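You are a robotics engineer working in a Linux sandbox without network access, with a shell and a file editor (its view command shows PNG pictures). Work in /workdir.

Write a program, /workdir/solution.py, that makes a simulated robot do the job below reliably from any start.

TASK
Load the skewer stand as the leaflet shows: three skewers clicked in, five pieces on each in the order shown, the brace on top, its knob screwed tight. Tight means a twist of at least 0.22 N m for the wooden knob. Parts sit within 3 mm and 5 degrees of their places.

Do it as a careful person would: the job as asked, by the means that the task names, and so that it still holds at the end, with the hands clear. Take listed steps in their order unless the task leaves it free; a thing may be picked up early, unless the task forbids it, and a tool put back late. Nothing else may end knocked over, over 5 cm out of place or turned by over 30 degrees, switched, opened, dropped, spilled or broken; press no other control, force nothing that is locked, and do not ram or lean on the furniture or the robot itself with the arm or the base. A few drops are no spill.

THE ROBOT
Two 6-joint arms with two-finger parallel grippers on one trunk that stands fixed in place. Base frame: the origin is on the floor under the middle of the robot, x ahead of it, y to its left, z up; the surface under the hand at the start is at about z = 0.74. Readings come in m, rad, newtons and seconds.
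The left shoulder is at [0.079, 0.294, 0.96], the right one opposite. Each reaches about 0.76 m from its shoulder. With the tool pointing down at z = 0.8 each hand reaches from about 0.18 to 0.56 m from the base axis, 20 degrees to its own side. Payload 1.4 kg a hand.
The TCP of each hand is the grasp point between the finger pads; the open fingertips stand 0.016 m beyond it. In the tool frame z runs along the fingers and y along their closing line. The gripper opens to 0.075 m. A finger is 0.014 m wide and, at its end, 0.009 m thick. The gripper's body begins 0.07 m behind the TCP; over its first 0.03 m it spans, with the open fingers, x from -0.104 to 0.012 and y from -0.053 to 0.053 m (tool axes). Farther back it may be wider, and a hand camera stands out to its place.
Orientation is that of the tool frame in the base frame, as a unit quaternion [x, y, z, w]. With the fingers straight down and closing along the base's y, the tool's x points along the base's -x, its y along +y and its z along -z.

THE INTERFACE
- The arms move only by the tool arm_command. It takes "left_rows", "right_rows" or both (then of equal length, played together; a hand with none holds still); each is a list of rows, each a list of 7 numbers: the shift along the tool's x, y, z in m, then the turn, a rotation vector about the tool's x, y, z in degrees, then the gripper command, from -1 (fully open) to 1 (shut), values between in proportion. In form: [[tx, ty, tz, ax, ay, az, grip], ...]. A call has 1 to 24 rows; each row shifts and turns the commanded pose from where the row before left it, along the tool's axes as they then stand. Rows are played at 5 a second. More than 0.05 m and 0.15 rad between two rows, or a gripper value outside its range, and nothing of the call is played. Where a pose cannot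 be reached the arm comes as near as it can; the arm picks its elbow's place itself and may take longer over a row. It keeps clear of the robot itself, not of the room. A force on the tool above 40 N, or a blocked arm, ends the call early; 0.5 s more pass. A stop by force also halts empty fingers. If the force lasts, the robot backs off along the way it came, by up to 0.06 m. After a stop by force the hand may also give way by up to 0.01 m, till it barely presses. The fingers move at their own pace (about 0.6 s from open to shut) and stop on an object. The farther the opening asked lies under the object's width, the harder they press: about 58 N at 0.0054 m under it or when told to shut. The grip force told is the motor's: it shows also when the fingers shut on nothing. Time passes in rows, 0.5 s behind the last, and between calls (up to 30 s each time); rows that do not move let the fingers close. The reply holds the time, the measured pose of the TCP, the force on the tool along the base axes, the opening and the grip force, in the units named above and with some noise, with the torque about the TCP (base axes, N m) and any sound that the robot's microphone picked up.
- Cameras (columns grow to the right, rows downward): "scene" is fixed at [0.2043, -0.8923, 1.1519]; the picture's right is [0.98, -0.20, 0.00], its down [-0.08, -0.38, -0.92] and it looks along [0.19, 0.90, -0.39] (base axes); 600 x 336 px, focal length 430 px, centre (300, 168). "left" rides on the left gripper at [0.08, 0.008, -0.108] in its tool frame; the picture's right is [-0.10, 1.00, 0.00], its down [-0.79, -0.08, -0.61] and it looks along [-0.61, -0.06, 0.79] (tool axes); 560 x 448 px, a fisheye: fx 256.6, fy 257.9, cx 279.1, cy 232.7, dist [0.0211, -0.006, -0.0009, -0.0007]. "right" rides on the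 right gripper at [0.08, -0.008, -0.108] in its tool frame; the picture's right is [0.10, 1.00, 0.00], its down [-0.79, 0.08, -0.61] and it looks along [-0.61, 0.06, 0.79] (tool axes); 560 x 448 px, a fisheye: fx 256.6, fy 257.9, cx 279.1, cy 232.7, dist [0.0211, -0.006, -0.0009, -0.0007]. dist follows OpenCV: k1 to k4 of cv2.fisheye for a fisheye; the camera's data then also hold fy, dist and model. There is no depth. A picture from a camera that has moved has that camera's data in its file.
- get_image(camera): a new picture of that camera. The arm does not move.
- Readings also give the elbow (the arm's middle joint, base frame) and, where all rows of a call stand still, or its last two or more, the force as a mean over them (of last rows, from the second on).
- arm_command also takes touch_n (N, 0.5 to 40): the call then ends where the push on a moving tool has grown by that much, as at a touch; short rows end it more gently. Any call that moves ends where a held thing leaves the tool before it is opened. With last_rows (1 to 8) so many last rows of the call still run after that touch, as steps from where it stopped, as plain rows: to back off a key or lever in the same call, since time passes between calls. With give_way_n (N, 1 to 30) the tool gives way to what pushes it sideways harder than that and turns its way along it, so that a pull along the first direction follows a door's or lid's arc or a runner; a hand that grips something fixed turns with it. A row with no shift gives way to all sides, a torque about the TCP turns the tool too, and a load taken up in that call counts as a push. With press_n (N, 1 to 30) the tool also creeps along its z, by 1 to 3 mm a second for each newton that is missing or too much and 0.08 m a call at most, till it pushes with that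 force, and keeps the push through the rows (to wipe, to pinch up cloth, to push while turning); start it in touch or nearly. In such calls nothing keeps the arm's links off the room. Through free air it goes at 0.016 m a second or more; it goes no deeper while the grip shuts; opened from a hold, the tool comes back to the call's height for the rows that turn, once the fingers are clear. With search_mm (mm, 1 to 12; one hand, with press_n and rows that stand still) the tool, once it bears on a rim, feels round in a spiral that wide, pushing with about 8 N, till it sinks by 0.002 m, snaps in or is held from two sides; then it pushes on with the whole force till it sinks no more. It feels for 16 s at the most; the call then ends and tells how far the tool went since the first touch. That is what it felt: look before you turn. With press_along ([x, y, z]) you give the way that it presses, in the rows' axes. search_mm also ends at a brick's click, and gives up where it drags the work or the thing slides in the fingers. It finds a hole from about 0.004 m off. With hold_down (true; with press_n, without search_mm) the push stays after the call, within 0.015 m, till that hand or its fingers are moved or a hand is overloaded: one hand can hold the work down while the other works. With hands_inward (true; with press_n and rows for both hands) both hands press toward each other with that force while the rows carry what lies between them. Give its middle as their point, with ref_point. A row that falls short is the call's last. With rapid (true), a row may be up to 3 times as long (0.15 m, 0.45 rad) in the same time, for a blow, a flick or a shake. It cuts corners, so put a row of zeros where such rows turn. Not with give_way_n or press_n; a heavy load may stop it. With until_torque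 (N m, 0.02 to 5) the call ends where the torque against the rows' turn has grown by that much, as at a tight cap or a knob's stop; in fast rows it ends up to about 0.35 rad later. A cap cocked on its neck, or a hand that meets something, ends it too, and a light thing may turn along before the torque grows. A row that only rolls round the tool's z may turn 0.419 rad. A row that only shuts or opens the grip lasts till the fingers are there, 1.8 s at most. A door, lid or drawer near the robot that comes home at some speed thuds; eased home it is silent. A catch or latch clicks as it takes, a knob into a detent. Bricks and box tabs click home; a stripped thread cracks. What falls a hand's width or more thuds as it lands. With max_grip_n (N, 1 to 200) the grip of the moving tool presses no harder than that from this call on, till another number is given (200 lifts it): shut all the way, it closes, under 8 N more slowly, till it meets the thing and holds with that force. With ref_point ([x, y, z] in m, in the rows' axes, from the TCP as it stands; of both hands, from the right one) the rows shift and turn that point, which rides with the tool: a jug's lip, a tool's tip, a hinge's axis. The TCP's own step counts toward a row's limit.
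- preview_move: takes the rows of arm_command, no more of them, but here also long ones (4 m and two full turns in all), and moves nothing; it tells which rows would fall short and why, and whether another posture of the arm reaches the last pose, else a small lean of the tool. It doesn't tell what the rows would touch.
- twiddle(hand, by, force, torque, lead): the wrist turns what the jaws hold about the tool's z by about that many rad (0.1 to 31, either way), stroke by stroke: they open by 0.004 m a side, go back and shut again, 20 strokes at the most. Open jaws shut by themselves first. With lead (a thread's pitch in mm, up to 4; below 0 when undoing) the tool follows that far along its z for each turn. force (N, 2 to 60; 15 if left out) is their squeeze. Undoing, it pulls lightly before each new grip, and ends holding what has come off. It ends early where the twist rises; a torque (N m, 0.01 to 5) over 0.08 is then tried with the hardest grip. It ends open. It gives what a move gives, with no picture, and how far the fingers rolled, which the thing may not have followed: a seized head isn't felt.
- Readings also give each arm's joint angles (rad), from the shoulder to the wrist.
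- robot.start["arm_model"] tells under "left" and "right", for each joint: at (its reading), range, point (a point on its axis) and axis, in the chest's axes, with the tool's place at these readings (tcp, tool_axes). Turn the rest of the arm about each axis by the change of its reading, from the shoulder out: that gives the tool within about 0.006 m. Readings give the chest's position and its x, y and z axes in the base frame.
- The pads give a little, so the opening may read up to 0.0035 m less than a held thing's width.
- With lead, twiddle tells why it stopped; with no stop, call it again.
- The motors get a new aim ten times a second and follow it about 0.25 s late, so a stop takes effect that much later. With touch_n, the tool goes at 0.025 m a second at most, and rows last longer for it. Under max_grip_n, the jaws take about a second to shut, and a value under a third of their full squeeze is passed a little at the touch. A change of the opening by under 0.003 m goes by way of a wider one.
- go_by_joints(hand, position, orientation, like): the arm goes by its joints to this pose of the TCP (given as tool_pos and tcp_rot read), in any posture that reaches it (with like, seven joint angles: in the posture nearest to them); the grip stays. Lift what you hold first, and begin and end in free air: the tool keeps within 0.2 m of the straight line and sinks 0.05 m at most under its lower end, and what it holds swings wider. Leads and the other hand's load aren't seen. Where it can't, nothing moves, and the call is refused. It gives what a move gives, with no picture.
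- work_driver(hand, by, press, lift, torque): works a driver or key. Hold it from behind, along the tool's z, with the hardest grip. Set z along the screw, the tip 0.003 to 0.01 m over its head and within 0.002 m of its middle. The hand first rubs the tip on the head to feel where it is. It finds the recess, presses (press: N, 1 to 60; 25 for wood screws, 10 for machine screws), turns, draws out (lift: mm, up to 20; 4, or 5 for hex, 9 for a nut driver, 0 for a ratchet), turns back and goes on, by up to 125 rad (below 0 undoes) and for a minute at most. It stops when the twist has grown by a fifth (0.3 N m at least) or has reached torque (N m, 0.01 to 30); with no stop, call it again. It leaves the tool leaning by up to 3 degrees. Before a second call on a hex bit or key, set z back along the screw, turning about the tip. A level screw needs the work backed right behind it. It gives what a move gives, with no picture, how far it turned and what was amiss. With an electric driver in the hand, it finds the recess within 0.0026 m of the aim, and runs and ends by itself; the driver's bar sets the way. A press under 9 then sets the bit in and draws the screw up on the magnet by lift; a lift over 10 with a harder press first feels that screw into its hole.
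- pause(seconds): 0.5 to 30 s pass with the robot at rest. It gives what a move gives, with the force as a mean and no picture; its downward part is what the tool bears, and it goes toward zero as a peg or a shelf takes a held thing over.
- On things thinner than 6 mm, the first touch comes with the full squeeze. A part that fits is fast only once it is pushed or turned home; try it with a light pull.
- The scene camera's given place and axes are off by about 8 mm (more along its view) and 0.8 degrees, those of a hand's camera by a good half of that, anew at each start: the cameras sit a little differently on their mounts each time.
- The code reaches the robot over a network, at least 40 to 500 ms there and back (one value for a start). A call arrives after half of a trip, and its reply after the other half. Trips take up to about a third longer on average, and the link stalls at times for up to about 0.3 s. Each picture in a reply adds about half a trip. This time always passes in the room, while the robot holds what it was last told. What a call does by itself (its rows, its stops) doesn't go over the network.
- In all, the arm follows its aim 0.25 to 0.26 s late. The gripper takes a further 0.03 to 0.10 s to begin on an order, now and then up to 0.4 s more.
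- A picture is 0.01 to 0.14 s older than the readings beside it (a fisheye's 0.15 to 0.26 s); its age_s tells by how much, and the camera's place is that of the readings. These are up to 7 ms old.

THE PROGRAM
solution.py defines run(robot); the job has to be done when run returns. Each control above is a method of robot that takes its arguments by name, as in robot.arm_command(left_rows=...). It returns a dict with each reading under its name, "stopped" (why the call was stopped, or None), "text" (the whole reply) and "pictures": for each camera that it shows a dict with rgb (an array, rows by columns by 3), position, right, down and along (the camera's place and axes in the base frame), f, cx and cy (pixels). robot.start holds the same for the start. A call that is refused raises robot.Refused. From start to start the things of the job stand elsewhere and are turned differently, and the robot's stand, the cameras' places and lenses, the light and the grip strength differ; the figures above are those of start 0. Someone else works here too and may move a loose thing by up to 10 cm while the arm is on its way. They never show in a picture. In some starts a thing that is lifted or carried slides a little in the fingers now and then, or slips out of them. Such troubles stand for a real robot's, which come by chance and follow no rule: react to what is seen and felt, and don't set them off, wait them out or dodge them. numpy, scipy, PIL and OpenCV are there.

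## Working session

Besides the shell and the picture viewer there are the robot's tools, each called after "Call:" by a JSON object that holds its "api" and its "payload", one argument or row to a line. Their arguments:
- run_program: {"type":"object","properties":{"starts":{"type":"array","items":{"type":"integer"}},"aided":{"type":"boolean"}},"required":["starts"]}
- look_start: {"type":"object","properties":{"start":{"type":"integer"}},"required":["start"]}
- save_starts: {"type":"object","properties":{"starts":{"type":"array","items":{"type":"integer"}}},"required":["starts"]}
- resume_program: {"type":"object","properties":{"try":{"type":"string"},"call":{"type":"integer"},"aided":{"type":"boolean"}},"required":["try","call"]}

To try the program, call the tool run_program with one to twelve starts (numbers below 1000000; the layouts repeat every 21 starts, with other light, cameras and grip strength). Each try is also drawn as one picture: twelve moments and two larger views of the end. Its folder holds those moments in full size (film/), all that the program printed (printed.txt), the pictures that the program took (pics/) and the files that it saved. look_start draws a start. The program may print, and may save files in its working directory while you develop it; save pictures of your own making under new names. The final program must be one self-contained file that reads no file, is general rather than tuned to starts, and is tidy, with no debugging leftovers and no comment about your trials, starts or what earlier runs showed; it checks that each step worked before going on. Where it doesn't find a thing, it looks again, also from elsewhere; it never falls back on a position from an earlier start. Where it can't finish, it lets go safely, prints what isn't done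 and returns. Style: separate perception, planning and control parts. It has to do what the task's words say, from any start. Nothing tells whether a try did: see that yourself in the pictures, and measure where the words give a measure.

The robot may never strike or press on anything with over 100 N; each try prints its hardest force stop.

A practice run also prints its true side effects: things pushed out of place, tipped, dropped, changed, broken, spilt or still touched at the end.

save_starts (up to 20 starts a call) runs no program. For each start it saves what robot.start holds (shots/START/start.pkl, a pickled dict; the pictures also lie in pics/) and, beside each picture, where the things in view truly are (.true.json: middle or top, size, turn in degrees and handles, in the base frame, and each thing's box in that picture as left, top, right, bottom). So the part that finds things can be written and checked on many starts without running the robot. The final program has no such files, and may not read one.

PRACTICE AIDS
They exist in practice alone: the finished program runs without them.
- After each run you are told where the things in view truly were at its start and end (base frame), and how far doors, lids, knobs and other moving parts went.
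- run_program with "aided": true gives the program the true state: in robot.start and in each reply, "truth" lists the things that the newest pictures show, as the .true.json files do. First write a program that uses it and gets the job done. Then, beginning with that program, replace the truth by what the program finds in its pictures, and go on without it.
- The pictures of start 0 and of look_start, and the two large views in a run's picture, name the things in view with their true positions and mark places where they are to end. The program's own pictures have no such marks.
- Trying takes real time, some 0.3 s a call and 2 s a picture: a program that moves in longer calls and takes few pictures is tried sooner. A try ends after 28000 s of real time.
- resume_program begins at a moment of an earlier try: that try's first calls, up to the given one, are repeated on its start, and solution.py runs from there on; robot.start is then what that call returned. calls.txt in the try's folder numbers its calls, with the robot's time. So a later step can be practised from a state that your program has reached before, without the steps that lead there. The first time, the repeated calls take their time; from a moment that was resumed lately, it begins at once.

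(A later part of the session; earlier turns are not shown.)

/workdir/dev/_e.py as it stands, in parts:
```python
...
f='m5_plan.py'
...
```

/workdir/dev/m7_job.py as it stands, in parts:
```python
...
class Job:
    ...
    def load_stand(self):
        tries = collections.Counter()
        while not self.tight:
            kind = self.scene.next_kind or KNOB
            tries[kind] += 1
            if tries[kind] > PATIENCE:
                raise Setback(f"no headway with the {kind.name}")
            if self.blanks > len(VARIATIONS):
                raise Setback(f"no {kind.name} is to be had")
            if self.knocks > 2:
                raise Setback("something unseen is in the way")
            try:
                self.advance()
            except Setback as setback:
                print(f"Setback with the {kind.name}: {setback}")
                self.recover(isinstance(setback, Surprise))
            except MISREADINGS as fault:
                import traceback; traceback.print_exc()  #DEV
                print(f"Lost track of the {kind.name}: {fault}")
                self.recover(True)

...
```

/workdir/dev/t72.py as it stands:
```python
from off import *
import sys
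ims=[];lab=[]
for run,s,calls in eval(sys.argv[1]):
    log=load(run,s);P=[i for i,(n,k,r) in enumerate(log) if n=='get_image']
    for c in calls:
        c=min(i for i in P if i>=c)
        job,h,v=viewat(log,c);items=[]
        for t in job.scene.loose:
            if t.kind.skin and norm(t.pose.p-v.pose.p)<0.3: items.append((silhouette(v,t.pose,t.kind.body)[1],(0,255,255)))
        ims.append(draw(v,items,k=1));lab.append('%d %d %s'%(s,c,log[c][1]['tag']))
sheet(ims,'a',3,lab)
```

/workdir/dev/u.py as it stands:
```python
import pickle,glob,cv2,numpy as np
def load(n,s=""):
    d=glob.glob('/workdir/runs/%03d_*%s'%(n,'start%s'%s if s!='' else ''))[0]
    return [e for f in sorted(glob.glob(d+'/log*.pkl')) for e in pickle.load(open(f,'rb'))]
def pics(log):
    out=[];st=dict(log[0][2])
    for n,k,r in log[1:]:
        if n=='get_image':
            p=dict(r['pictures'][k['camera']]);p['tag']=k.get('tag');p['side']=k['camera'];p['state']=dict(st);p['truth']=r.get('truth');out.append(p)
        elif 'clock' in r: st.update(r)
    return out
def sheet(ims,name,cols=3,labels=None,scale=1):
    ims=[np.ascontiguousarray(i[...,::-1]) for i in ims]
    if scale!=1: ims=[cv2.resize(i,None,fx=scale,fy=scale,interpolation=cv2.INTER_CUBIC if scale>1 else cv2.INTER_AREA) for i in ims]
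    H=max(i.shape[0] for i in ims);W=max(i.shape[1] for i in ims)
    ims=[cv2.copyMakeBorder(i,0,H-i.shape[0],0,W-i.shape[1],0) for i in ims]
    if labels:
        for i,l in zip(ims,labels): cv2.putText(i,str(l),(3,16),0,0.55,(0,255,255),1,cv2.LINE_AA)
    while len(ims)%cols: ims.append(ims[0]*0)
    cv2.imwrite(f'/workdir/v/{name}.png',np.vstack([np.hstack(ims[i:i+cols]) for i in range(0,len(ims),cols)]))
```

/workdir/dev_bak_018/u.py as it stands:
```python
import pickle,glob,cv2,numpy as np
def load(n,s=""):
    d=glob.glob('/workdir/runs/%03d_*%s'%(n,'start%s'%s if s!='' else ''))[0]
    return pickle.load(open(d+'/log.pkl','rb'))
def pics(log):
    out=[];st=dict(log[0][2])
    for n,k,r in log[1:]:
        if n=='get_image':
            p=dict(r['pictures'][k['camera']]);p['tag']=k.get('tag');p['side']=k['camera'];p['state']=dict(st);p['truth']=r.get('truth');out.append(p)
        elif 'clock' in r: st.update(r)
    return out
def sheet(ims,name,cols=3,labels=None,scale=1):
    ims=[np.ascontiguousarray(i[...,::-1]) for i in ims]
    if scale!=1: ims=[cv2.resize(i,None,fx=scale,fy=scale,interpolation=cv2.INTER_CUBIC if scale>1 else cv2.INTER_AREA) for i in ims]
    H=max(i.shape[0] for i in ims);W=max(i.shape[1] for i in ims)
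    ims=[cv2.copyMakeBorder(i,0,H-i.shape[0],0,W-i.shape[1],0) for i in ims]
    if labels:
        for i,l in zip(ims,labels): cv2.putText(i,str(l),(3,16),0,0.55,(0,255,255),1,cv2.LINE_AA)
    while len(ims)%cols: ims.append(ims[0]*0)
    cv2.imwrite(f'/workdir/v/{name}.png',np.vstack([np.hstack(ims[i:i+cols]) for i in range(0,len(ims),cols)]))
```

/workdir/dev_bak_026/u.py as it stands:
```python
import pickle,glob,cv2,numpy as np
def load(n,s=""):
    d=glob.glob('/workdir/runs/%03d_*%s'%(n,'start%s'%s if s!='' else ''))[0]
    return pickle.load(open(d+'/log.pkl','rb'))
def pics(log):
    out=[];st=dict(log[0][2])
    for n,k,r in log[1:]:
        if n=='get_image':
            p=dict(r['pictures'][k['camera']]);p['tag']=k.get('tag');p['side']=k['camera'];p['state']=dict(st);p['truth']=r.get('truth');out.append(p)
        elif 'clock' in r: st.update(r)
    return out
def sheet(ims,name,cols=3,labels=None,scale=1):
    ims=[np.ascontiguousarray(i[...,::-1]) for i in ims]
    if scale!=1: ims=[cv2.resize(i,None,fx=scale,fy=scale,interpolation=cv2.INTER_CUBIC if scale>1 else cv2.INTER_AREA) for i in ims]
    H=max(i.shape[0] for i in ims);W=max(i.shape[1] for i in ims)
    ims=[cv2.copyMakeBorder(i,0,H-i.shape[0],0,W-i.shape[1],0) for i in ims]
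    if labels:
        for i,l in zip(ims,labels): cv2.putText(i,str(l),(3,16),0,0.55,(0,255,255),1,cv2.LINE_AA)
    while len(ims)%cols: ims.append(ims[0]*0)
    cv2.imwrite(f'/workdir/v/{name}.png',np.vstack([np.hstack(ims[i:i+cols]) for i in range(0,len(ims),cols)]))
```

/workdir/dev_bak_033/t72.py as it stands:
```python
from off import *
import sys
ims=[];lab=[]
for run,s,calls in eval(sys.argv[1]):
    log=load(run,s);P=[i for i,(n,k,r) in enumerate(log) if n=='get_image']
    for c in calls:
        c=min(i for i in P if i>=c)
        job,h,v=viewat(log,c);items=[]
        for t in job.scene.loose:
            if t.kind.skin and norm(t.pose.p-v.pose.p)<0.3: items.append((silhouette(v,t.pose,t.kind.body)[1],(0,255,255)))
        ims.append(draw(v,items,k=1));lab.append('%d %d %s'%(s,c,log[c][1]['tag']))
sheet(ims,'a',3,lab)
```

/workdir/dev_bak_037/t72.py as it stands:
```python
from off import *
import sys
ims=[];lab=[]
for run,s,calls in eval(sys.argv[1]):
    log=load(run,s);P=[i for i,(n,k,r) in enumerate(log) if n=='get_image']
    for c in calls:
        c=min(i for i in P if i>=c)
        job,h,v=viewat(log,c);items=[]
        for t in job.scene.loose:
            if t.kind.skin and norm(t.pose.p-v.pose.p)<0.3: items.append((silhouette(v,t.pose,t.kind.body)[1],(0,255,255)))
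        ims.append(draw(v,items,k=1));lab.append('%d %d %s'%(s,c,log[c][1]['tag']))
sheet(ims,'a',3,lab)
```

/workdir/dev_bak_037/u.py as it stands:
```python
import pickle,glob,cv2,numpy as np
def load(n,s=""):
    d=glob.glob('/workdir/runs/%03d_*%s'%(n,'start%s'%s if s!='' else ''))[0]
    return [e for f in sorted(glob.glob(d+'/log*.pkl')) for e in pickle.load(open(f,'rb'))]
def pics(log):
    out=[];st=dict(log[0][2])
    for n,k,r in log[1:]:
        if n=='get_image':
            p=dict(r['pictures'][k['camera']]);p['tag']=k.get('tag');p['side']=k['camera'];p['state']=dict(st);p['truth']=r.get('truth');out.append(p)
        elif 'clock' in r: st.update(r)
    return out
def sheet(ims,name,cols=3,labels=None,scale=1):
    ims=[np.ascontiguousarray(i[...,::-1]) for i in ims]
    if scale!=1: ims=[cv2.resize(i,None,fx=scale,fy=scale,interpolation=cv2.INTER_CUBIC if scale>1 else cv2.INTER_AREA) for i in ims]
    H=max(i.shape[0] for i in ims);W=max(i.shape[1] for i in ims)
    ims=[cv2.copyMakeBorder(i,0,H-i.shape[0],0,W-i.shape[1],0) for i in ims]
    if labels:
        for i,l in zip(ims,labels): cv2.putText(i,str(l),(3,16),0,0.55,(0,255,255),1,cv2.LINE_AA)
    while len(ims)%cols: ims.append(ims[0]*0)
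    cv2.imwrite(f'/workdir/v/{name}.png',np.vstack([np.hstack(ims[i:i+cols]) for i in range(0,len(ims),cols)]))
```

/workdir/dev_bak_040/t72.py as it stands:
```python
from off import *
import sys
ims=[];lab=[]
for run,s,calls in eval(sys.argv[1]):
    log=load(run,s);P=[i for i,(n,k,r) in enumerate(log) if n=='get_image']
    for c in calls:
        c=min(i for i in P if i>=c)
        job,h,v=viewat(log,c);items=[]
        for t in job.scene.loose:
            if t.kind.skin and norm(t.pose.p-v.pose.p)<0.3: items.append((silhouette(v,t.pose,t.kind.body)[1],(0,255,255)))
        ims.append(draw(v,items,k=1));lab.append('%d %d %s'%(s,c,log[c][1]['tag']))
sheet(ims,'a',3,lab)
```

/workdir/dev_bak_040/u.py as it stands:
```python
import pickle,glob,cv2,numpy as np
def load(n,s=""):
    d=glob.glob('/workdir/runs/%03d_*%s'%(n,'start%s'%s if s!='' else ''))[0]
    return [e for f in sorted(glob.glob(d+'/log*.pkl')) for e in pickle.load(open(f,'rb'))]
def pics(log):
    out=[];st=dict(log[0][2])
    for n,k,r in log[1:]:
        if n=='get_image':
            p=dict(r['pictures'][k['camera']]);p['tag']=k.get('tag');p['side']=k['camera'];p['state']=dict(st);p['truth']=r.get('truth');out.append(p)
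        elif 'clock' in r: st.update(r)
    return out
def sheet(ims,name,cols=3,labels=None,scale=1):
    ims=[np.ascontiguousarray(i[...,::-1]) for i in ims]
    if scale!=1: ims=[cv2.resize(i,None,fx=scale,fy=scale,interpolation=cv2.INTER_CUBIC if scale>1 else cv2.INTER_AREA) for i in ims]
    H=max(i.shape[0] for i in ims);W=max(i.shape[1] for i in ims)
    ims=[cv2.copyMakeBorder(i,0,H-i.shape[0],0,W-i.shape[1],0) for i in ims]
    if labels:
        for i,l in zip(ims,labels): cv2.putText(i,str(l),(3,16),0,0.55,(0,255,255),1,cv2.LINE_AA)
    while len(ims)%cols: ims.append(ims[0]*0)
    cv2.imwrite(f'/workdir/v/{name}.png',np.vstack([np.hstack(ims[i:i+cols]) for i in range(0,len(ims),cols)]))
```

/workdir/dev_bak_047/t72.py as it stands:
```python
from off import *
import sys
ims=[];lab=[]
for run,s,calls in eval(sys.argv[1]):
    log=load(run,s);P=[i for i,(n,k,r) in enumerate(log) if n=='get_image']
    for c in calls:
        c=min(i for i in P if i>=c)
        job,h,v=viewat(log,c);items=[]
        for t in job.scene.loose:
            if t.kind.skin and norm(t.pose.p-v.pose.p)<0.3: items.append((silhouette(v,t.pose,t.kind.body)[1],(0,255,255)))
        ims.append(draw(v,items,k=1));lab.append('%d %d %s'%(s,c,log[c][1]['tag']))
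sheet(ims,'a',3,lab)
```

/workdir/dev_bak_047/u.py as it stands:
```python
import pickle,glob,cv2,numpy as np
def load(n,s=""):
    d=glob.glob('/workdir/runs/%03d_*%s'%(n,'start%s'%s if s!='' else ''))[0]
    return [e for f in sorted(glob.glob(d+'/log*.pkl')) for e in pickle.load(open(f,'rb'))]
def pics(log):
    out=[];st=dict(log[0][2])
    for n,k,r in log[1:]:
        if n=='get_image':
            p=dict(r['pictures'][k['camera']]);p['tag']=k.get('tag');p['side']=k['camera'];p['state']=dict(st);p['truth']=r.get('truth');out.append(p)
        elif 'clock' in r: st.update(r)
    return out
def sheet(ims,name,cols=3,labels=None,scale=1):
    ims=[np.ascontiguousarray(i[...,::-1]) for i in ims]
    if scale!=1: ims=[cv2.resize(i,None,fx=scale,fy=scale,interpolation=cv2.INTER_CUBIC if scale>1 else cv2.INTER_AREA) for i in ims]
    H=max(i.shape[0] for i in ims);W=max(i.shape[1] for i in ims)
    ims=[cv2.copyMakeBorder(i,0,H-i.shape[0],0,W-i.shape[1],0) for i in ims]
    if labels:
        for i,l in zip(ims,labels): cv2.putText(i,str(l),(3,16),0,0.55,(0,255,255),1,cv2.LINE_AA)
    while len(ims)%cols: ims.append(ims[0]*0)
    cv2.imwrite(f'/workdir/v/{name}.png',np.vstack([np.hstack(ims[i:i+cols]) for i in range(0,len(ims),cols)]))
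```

```bash
cd /workdir/dev; cat m3_view.py
```

```text
# ======================================================================================
# Perception: pictures, outlines and model fitting
# ======================================================================================

IMAGE_RADIUS = 270
ANCHOR = np.array([-1.5, 0, 10]) * MM
FINGER_OUTLINE = np.array([[-31.1, 0.7, -13.4], [-17.9, -0.3, 1.0], [-5.7, -0.7, 12.3], [-4.1, -0.7, 14.0],
                           [4.8, -0.5, 14.0], [6.3, 1.5, 15.6], [5.3, 5.4, -1.3], [5.7, 7.0, -11.6],
                           [5.2, 16.6, -33.7]]) * MM
FINGER_ROOT = np.array([[-75, 0, -52], [5, 0, -45], [5, 28, -55]]) * MM


def sample(image, uv):
    flat = np.asarray(uv, np.float32).reshape(-1, 2)
    pad = -len(flat) % 256
    grid = np.pad(flat, ((0, pad), (0, 0))).reshape(-1, 256, 2)
    values = cv2.remap(image, grid, None, cv2.INTER_LINEAR).reshape((-1,) + image.shape[2:])
    return values[:len(flat)].reshape(np.shape(uv)[:-1] + image.shape[2:])


def blank(mask, rim):
    rim = rim.round().astype(np.int32)
    cv2.fillPoly(mask, [rim], 0)
    cv2.polylines(mask, [rim], True, 0, 3)


def camera_pose(picture):
    axes = np.transpose([picture["right"], picture["down"], picture["along"]])
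    return Pose(picture["position"], nearest_rotation(axes))


class View:
    """One fisheye picture of a hand camera: its optics, its pose and its colour classes."""

    def __init__(self, picture, kin, q, mount, gap):
        self.image = np.asarray(picture["rgb"], np.float32)
        self.focal = np.array([picture["f"], picture["fy"]])
        self.centre = np.array([picture["cx"], picture["cy"]])
        self.bend = np.r_[picture["dist"][::-1], 1.0]
        self.kin, self.q, self.gap = kin, q, gap
        grey = self.image[385:445, 230:330].mean((0, 1))
        level = np.log(cv2.GaussianBlur(self.image, (0, 0), 0.7) + 3) - np.log(grey + 3)
        red, yellow = level[..., 0] - level[..., 1], level[..., 1] - level[..., 2] - 0.02
        self.hue, self.chroma, self.light = np.arctan2(yellow, red) / DEG, np.hypot(red, yellow), level.mean(2)
        self.classes = {}
        self.remount(mount)

    def remount(self, mount):
        self.mount, self.pose = mount, self.kin.true_pose(self.q) @ mount
        self.free = self._past_the_gripper()

    def _past_the_gripper(self):
        free = np.zeros(self.light.shape, np.uint8)
        cv2.circle(free, tuple(int(c) for c in self.centre), IMAGE_RADIUS, 1, -1)
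        free[:3], free[338:] = 0, 0
        for side in (-1, 1):
            finger = (np.vstack([FINGER_OUTLINE, FINGER_ROOT]) + [0, self.gap / 2, 0]) * [1, side, 1]
            blank(free, cv2.convexHull(self.pixels(self.mount.inverse().points(finger)).astype(np.float32)))
        return free.astype(np.float32)

    def without(self, bodies):
        """This view, with whatever the convex bodies cover left out."""
        view = copy.copy(self)
        view.free = self.free.copy()
        for body in bodies:
            rim = silhouette(self, Pose(np.zeros(3)), body)[1]
            if norm(rim - self.centre).min() < IMAGE_RADIUS:
                blank(view.free, rim)
        return view

    @property
    def tool(self):
        return self.pose @ self.mount.inverse()

    def pixels(self, local):
        off_axis = norm(local[..., :2]) + 1e-12
        angle = np.arctan2(off_axis, local[..., 2])
        radius = angle * np.polyval(self.bend, np.minimum(angle, 1.3) ** 2)
        return local[..., :2] * (radius / off_axis)[..., None] * self.focal + self.centre

    def project(self, points):
        return self.pixels((np.asarray(points) - self.pose.p) @ self.pose.R)

    def rays(self, uv):
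        flat = (np.asarray(uv, float) - self.centre) / self.focal
        angle = radius = norm(flat) + 1e-12
        for _ in range(5):
            angle = radius / np.polyval(self.bend, angle ** 2)
        local = np.concatenate([flat * (np.sin(angle) / radius)[..., None], np.cos(angle)[..., None]], -1)
        return local @ self.pose.R.T

    def on_level(self, uv, height):
        """Where the rays through uv meet the level plane at height."""
        rays, eye = self.rays(uv), self.pose.p
        return eye + rays * ((height - eye[2]) / np.minimum(rays[..., 2], -0.02))[..., None]

    def sees(self, points):
        return sample(self.free, self.project(points)) > 0.99

    def at(self, name, points):
        return sample(self.colour(name), self.project(points))

    def colour(self, name):
        """How much each pixel looks like the named material, from 0 to 1."""
        if name not in self.classes:
            self.classes[name] = MATERIALS[name](self).astype(np.float32)
        return self.classes[name]

    def tinted(self, hues, chromas):
        return ramp(self.hue, *hues[:2]) * ramp(self.hue, *hues[:1:-1]) * ramp(self.chroma, *chromas)

    def skin(self, pixels):
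        """The hue and the chroma of the patch that the pixels span, apart from where it is dazzling or glossy."""
        hull = cv2.fillConvexPoly(np.zeros_like(self.free), cv2.convexHull(pixels.astype(np.int32)), 1)
        inside = hull * self.free > 0
        if not inside.any():
            return np.nan, np.nan
        peak = self.image[inside].max(1)
        return np.median(self.hue[inside][peak <= max(250, np.percentile(peak, 15))]), np.percentile(self.chroma[inside], 80)

    def blobs(self, name, least=12):
        """The pixels of each patch of a material."""
        mask = (self.colour(name) * self.free > 0.5).astype(np.uint8)
        count, labels, stats, _ = cv2.connectedComponentsWithStats(mask, connectivity=4)
        return [np.argwhere(labels[y:y + h, x:x + w] == i)[:, ::-1] + [x, y]
                for i, (x, y, w, h, area) in enumerate(stats) if i and area >= least]


def light_wood(view):
    """The wooden board has the table's hue, but is more golden than the table, even in a glare."""
    wooden = view.tinted((38, 45, 64, 72), (0.1, 0.14))
    golden = np.log(np.maximum(view.chroma * np.sin(view.hue * DEG), 0.01)) + 0.5 * view.light
    return wooden * ramp(golden - np.median(np.r_[golden[wooden * view.free > 0.5], 0]), 0.14, 0.32)


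def streak(view):
    """Thin, bright and colourless, as a skewer is unless it stands upright."""
    shine = (view.light - 1.5 * view.chroma).astype(np.float32)
    ridge = cv2.morphologyEx(shine, cv2.MORPH_TOPHAT, cv2.getStructuringElement(cv2.MORPH_ELLIPSE, (15, 15)))
    return ramp(ridge, 0.15, 0.4) * ramp(view.chroma, 0.25, 0.13)


MATERIALS = {
    "streak": streak,
    "onion": lambda v: v.tinted((-80, -60, -8, 4), (0.10, 0.2)),
    "pork": lambda v: v.tinted((-5, 5, 28, 38), (0.12, 0.22)) * ramp(v.chroma, 0.56, 0.44),
    "sausage": lambda v: v.tinted((-5, 5, 30, 40), (0.28, 0.42)),
    "meat": lambda v: v.tinted((-5, 5, 30, 40), (0.06, 0.14)),
    "pickle": lambda v: v.tinted((78, 86, 115, 130), (0.22, 0.42)),
    "pineapple": lambda v: v.tinted((60, 68, 84, 90), (0.3, 0.55)),
    "brass": lambda v: v.tinted((50, 62, 86, 95), (0.3, 0.7)),
    "dark": lambda v: ramp(v.chroma, 0.24, 0.12) * ramp(v.light, 0.55, 0.3),
    "grey": lambda v: ramp(v.chroma, 0.3, 0.16),
    "steel": lambda v: ramp(v.chroma, 0.25, 0.13) * ramp(v.light, -0.1, 0.2),
    "white": lambda v: ramp(v.chroma, 0.24, 0.16) * ramp(v.light, 0.6, 0.9),
    "wood": light_wood,
    "table": lambda v: v.tinted((32, 40, 62, 70), (0.14, 0.23)),
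    "knob": lambda v: v.tinted((22, 28, 42, 47), (0.3, 0.4)),
    "shade": lambda v: -v.light,
}


def lathe(*profile, corners=36):
    """Points on a body of revolution given as (radius, height) pairs in mm."""
    circle = heading(np.arange(corners) * 2 * np.pi / corners)
    return np.vstack([radius * circle + height * UP for radius, height in profile]) * MM


def slab(length, width, corner, *profile):
    """Points on a box with rounded corners; profile gives (inset, height) pairs, all in mm."""
    angles = (np.arange(4)[:, None] + np.linspace(0, 1, 7)).ravel() * np.pi / 2
    centres = np.repeat([[1, 1, 0], [-1, 1, 0], [-1, -1, 0], [1, -1, 0]], 7, 0) * [length / 2 - corner,
                                                                                width / 2 - corner, 0]
    return np.vstack([centres + (corner - inset) * heading(angles) + height * UP for inset, height in profile]) * MM


# A convex part of a thing. Only its outline above floor counts; with no material, any edge will do.
Part = collections.namedtuple("Part", "material body floor", defaults=[-1.0])


def silhouette(view, pose, body, spacing=3.0):
    """Evenly spaced points of a convex body on its outline, their pixels and outward normals."""
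    eye = pose.inverse() @ view.pose
    sight = body - eye.p
    along = unit(sight.mean(0))
    across = unit(np.cross(along, eye.R[:, 1]))
    flat = sight @ np.stack([across, np.cross(along, across)], 1) / np.maximum(sight @ along, 1e-3)[:, None]
    first = body[cv2.convexHull((flat * 1000).astype(np.float32), returnPoints=False)[:, 0]]
    loop = np.vstack([first, first[:1]])
    into_camera = eye.inverse()
    run = np.r_[0, np.cumsum(norm(np.diff(view.pixels(into_camera.points(loop)), axis=0)) + 1e-9)]
    at = np.linspace(0, run[-1], int(np.clip(run[-1] / spacing, 16, 140)), endpoint=False) + 1e-3
    points, ahead = (np.stack([np.interp(s, run, c) for c in loop.T], 1) for s in (at, at + 0.01))
    uv = view.pixels(into_camera.points(points))
    normal = unit((view.pixels(into_camera.points(ahead)) - uv)[:, ::-1] * [1, -1])
    return points, uv, normal * np.sign(np.sum(normal * (uv - uv.mean(0))))


def find_edges(view, material, uv, normal, reach):
    """Where the material ends along each normal, to a fraction of a pixel, and whether it does."""
    steps = np.arange(-reach - 3, reach + 3.01, 0.5)
    line = uv[:, None] + normal[:, None] * steps[:, None]
    k = np.arange(6, len(steps) - 6)
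    if material:
        total = np.cumsum(np.pad(sample(view.colour(material), line), ((0, 0), (1, 0))), 1)
        drop = (total[:, k] - total[:, k - 6] - total[:, k + 7] + total[:, k + 1]) / 6
    else:
        level = np.log(sample(view.image, line) + 20)
        drop = np.tanh(2.5 * norm(level[:, k - 2] - level[:, k + 2]))
    best = np.argmax(drop - 0.25 * (steps[k] / reach) ** 2, 1)
    found, offset = drop[np.arange(len(uv)), best] > 0.3, steps[k][best]
    for _ in range(2):
        across = offset[:, None] + np.arange(-3, 3.01, 0.5)
        rgb = sample(view.image, uv[:, None] + normal[:, None] * across[..., None])
        inner, outer = rgb[:, :3].mean(1), rgb[:, -3:].mean(1)
        contrast = np.sum((inner - outer) ** 2, 1) + 1e-6
        share = np.einsum("nsc,nc->ns", rgb[:, 2:-2] - outer[:, None], inner - outer) / contrast[:, None]
        offset = offset + np.clip(np.clip(share, 0, 1).sum(1) * 0.5 - 2.25, -1, 1) * (contrast > 100)
    return uv + normal * offset[:, None], found


def trace(view, pose, parts, reach):
    """Matches a thing's outline to the picture: its points, their edges, normals and which were found."""
    outlines = [silhouette(view, pose, part.body) for part in parts]
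    heights = [part.body.mean(0) @ pose.R[2] for part in parts]
    matches = []
    for part, height, (points, uv, normal) in zip(parts, heights, outlines):
        shown = (sample(view.free, uv + 1.5 * normal) > 0.99) & (points[:, 2] > part.floor)
        for other, above, (_, rim, _) in zip(parts, heights, outlines):
            if other is not part and (above > height or other.material and other.material == part.material):
                rim = rim.astype(np.float32)
                shown &= [cv2.pointPolygonTest(rim, tuple(map(float, p)), False) < 0 for p in uv + 2 * normal]
        edge, found = find_edges(view, part.material, uv, normal, reach)
        matches.append((points[shown], edge[shown], normal[shown], found[shown]))
    return [np.concatenate(column) for column in zip(*matches)]


def agreement(view, pose, part):
    """The share of a part's outline that lies on edges."""
    points, edge, normal, found = trace(view, pose, [part], 2)
    misses = np.sum((view.project(pose.points(points)) - edge) * normal, 1)[found]
    return np.sum(np.exp(-(misses / 1.2) ** 2)) / max(len(found), 12)


def descend(misses, x, reach, edges):
    """Robust Gauss-Newton steps on x, whose prior is the unit normal; the first misses are in pixels."""
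    for softness in (reach, reach / 2, reach / 4):
        miss = misses(x)
        slope = np.stack([misses(x + step) - miss for step in np.eye(len(x)) * 1e-4], 1) * 1e4
        weight = np.ones(len(miss))
        weight[:edges] = 1 / (1 + (miss[:edges] / softness) ** 2) / max(0.6, reach / 3) ** 2
        information = slope.T @ (slope * weight[:, None]) + np.eye(len(x))
        x = x - np.linalg.solve(information, slope.T @ (weight * miss) + x)
    return x, information


class Fit:
    """The parameters x of place(x) that lay a thing's outline on its edges in the views.

    spread is how far x is expected to lie from zero. support counts the outline points that lie on
    edges, agreement is their share of those in sight, and doubt the standard deviation of x.
    """

    def __init__(self, views, parts, place, spread, reaches=(5, 3, 2), start=0.0):
        spread = np.asarray(spread, float)
        scaled = start / spread
        for reach in reaches:
            matches = [trace(view, place(scaled * spread), parts, reach) for view in views]
            found = np.concatenate([match[3] for match in matches])

            def misses(y):
                pose = place(y * spread)
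                return np.concatenate([np.sum((view.project(pose.points(points)) - edge) * normal, 1)
                                       for view, (points, edge, normal, _) in zip(views, matches)])[found]

            scaled, information = descend(misses, scaled, reach, found.sum())
        self.x, self.pose = scaled * spread, place(scaled * spread)
        self.support = float(np.sum(np.exp(-(misses(scaled) / 1.2) ** 2)))
        self.agreement = self.support / max(len(found), 12)
        self.doubt = np.sqrt(np.diag(np.linalg.inv(information))) * spread


def fit_pose(views, parts, pose, spread, reaches=(5, 3, 2)):
    """Fits a thing near pose; spread is (level shift, height, tilt, turn about the vertical)."""
    return Fit(views, parts, pose.nudged, np.array(spread)[[0, 0, 1, 2, 2, 3]], reaches)


def track(view, parts, pose, frame, spread, glossy, roughly):
    """Refits a thing close to the camera; spread is how far it may have shifted and turned in frame.

    Its colour tells roughly where it is across the line of sight. Gloss breaks up colours, so its size, which
    tells the distance, is taken from plain edges, and so is the tilt of a glossy thing. The fit's merit
    also counts how much of the outline lies where the colour ends.
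    """
    def place(x):
        return frame @ Pose(x[:3], turn(x[3:])) @ frame.inverse() @ pose

    coloured, start = parts[:1] + [part for part in parts[1:] if part.material], 0.0
    if roughly:
        sight = np.r_[unit(pose.p - view.pose.p) @ frame.R, 0, 0, 0]
        across = np.eye(6) - np.outer(sight, sight)
        start = across @ Fit([view], coloured, lambda x: place(across @ x),
                             np.r_[[5 * MM] * 3, [0.1 * DEG] * 2 if glossy else spread[3:5], spread[5]], (10, 4)).x
    fit = Fit([view], [part._replace(material=None) for part in parts], place, spread, (4, 3, 2, 2)[roughly:], start)
    found = trace(view, fit.pose, coloured, 2)[3]
    bordered = found.sum() / max(len(found), 12)
    fit.agreement, fit.merit = min(fit.agreement, 2 * bordered), fit.agreement + 0.3 * bordered
    return fit


def fit_mount(views):
    """Where the camera truly sits on the hand, from the outline of the open fingers."""
    counts = [5, 6, 4, 1, 1, 5, 4, 7]
    rim = np.array([(a + (b - a) * (i + 0.5) / n, b - a)
                    for a, b, n in zip(FINGER_OUTLINE, FINGER_OUTLINE[1:], counts) for i in range(n)])
    view, mirror = views[0], np.array([1, -1, 1])
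    points = rim[:, 0] + [0, view.gap / 2, 0]
    points = view.mount.inverse().points(np.vstack([points, points * mirror]))
    ahead = points + 0.01 * np.vstack([rim[:, 1], -rim[:, 1] * mirror]) @ view.mount.R
    normal = unit((view.pixels(ahead) - view.pixels(points))[:, ::-1] * [1, -1])
    shifts = np.mgrid[-12:13, -12:13, -21:22:3].reshape(3, -1).T * MM
    uv = view.pixels(points - shifts[:, None])
    score = sum(np.clip(sample(v.light, uv + 1.5 * normal) - sample(v.light, uv - 1.5 * normal), -0.1, 0.3).mean(1)
                for v in views)
    shift = shifts[score.argmax()]
    for reach in (3, 2):
        edges = [find_edges(v, "shade", view.pixels(points - shift), normal, reach) for v in views]
        shift = least_squares(lambda s: np.concatenate([np.sum((view.pixels(points - s) - edge) * normal, 1)[found]
                                                        for edge, found in edges]),
                              shift, loss="cauchy", f_scale=0.5, x_scale=MM).x
    return Pose(view.mount.point(shift), view.mount.R)
```

```bash
cd /workdir/dev; python t72.py "[(47,509,[522,526,528,556,560,589,616,642,668,672,675,678])]"
```

```text
(no output)
```

View /workdir/v/a.png

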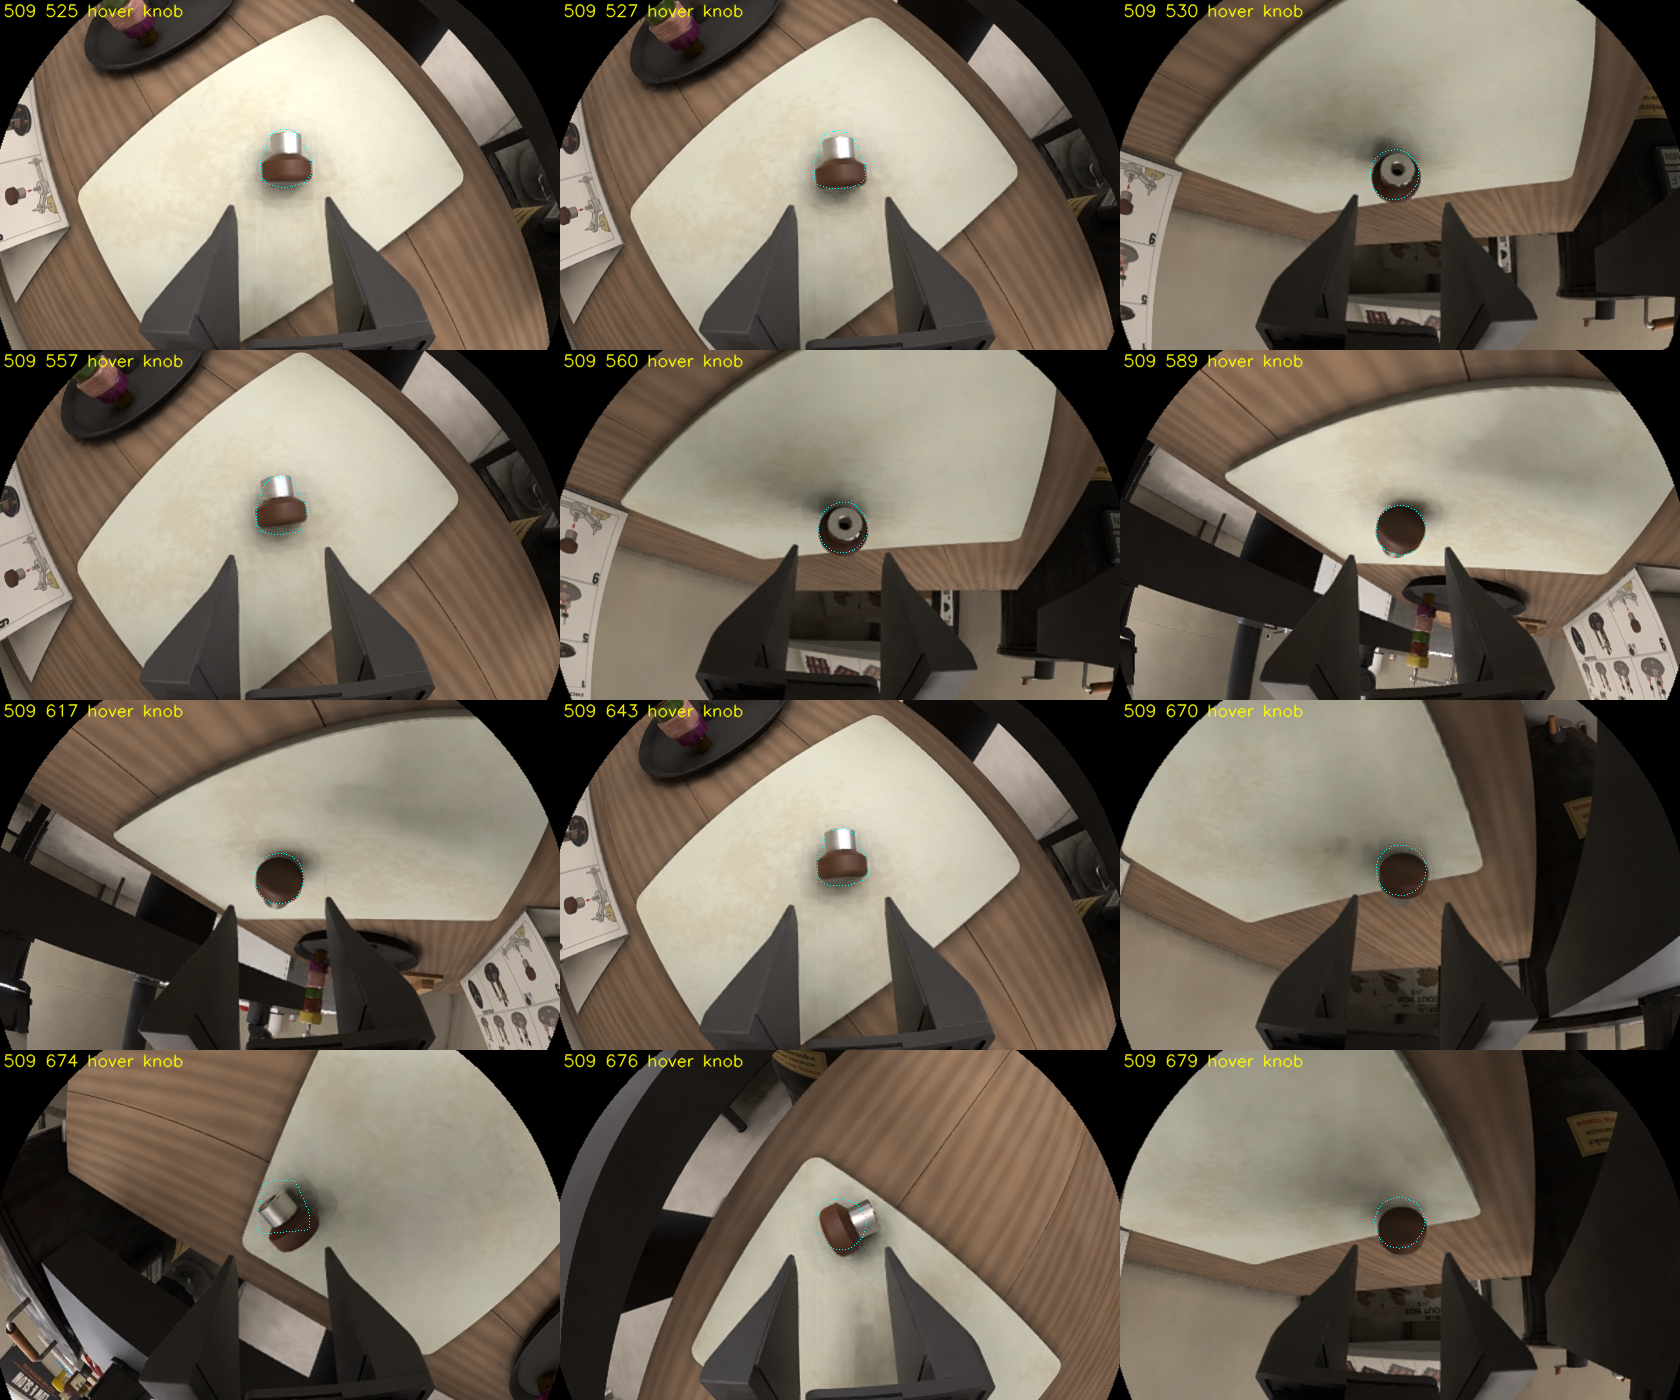

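```bash
cd /workdir/dev; ls ../runs/047_start500/pics | grep png | tail -6; cat > _a.py <<'E'
from u import *
fs=sorted(glob.glob('/workdir/runs/047_start500/pics/*.png'))[-4:]
sheet([cv2.imread(f)[:350,:,::-1] for f in fs],'a',2,[f[-14:] for f in fs],1.5)
E
python _a.py
```

```text
400_left.png
406_left.png
409_right.png
414_left.png
418_right.png
422_left.png
```

View /workdir/v/a.png

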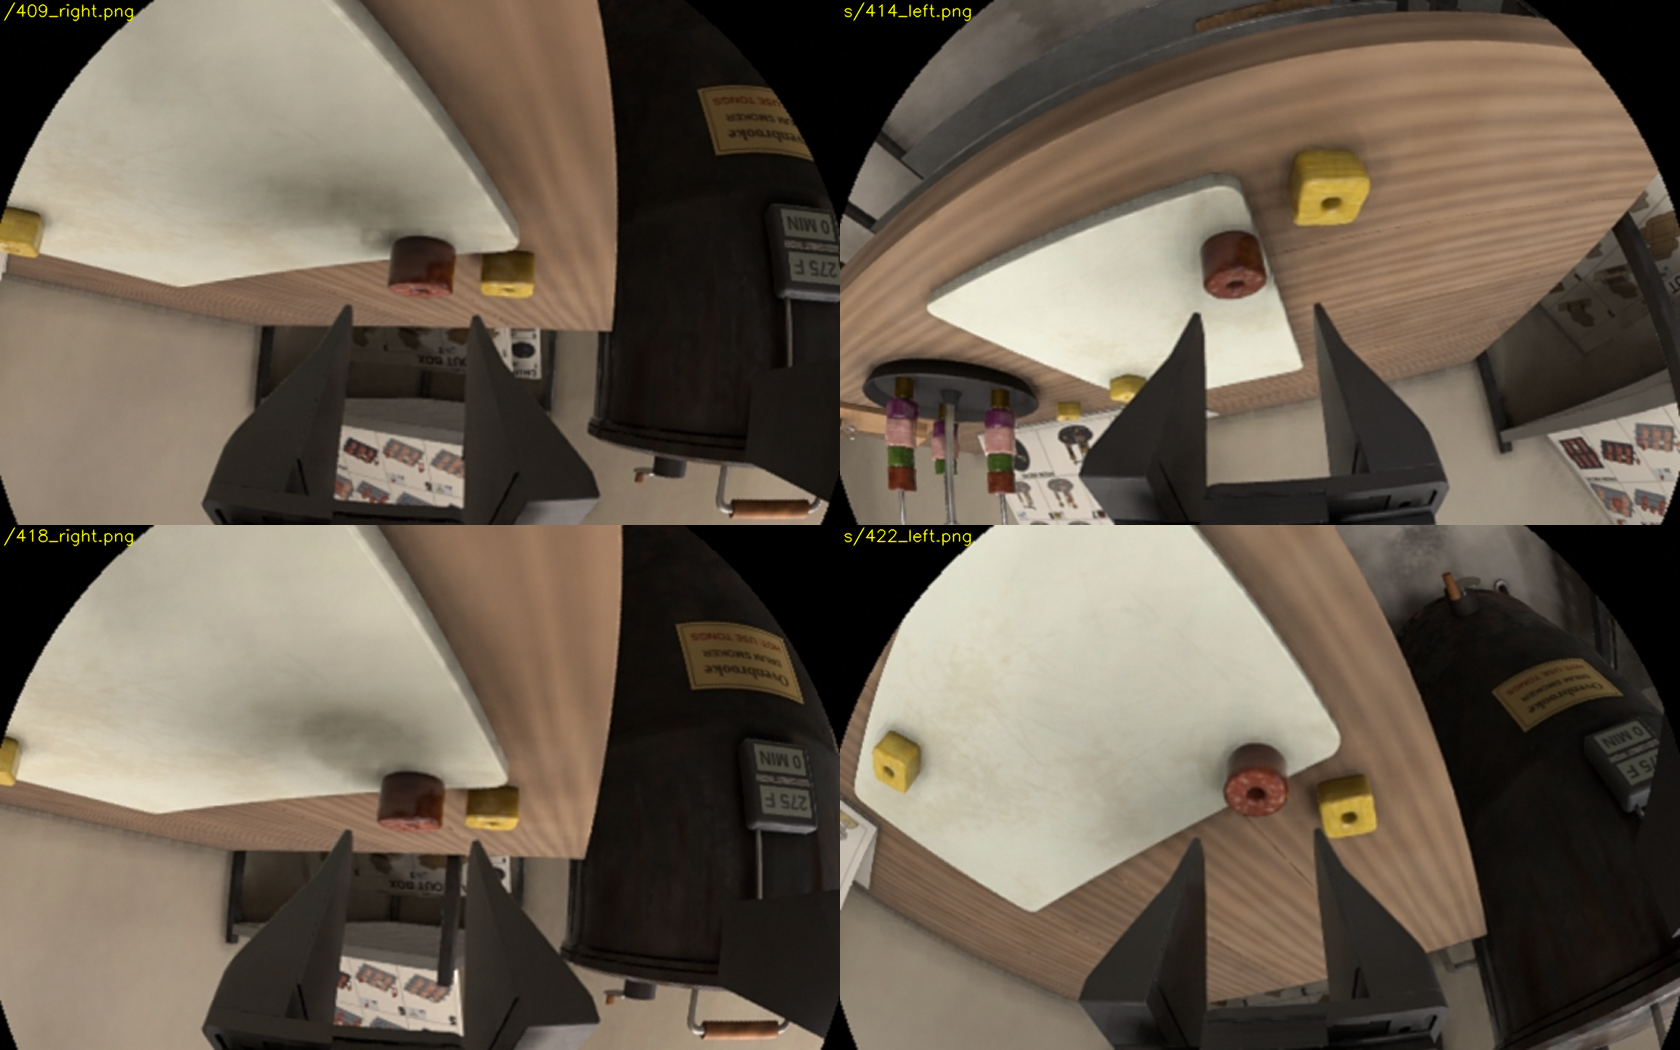

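```bash
cd /workdir; for r in 037 041 047; do for d in runs/${r}_*; do echo $d $(grep "^Setback" $d/printed.txt | sed 's/Setback with the //' | cut -c1-34 | sort | uniq -c | sort -rn | awk '{$1=$1; printf "%s | ", $0}'); done; done | cut -c1-330
```

```text
runs/037_start222 2 sausage: out of reach | 1 onion: out of reach |
runs/037_start223 13 pickle: out of reach | 2 pickle: the jaws don't get round i | 2 pickle: it lies otherwise than it | 1 pork: it isn't where it was | 1 pork: it isn't to be seen |
runs/037_start226 2 pickle: it lies otherwise than it | 1 pineapple: it didn't stay in its p | 1 pickle: the jaws missed it | 1 pickle: it isn't where it was |
runs/037_start227 1 pineapple: it slipped out of the j |
runs/037_start228 1 pork: it isn't where it was | 1 pork: it isn't to be seen | 1 pineapple: it isn't where it was | 1 knob: it sits askew in the jaws |
runs/037_start229 19 knob: it isn't to be seen | 1 knob: it didn't stay in its place |
runs/041_start421 1 onion: it isn't where it was | 1 onion: it can't be put there as it |
runs/041_start422 1 pork: it isn't where it was | 1 pork: it isn't to be seen | 1 pineapple: out of reach |
runs/041_start423 1 knob: the jaws missed it | 1 knob: it isn't where it was |
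runs/041_start424 4 knob: it isn't to be seen | 1 pork: it lies otherwise than it se | 1 knob: it slipped out of the jaws |
runs/041_start425 1 sausage: it lies otherwise than it |
runs/041_start432
runs/041_start436 4 skewer: it isn't to be seen | 1 skewer: it slipped out of the jaws |
runs/041_start437 2 onion: the jaws don't get round it | 1 onion: it lies otherwise than it s | 1 onion: it isn't where it was |
runs/041_start438 7 skewer: it doesn't go on | 4 skewer: it isn't to be seen | 3 skewer: out of reach | 1 skewer: it isn't where it was |
runs/041_start440 1 pineapple: the jaws don't get roun | 1 onion: the jaws don't get round it |
runs/047_start500 4 sausage: it lies otherwise than it |
runs/047_start501
runs/047_start502 8 pork: there is no way to take it | 2 pork: it lies otherwise than it se | 1 pork: it isn't where it was |
runs/047_start503 3 onion: out of reach | 2 onion: it lies otherwise than it s | 1 sausage: it lies otherwise than it | 1 pickle: the jaws don't get round i | 1 pickle: it lies otherwise than it | 1 pickle: it isn't where it was | 1 onion: the jaws don't get round it |
runs/047_start504 5 onion: the jaws don't get round it | 2 onion: it lies otherwise than it s | 1 onion: the stand doesn't show as i | 1 onion: it isn't where it was |
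runs/047_start505 1 pickle: it slipped out of the jaws | 1 onion: the jaws don't get round it | 1 onion: it lies otherwise than it s | 1 brace: it slipped out of the jaws |
runs/047_start506 2 pineapple: out of reach | 1 pork: it lies otherwise than it se |
runs/047_start507
runs/047_start508 2 pork: it lies otherwise than it se | 1 pork: the jaws don't get round it |
runs/047_start509 7 knob: it lies otherwise than it se | 5 knob: it isn't where it was | 5 knob: it isn't to be seen | 1 sausage: it lies otherwise than it | 1 pineapple: it slipped out of the j | 1 pickle: it isn't where it was | 1 knob: it slipped out of the jaws |
runs/047_start510
runs/047_start511 2 onion: the jaws don't get round it | 1 onion: there is no way to take it | 1 onion: it lies otherwise than it s |
```

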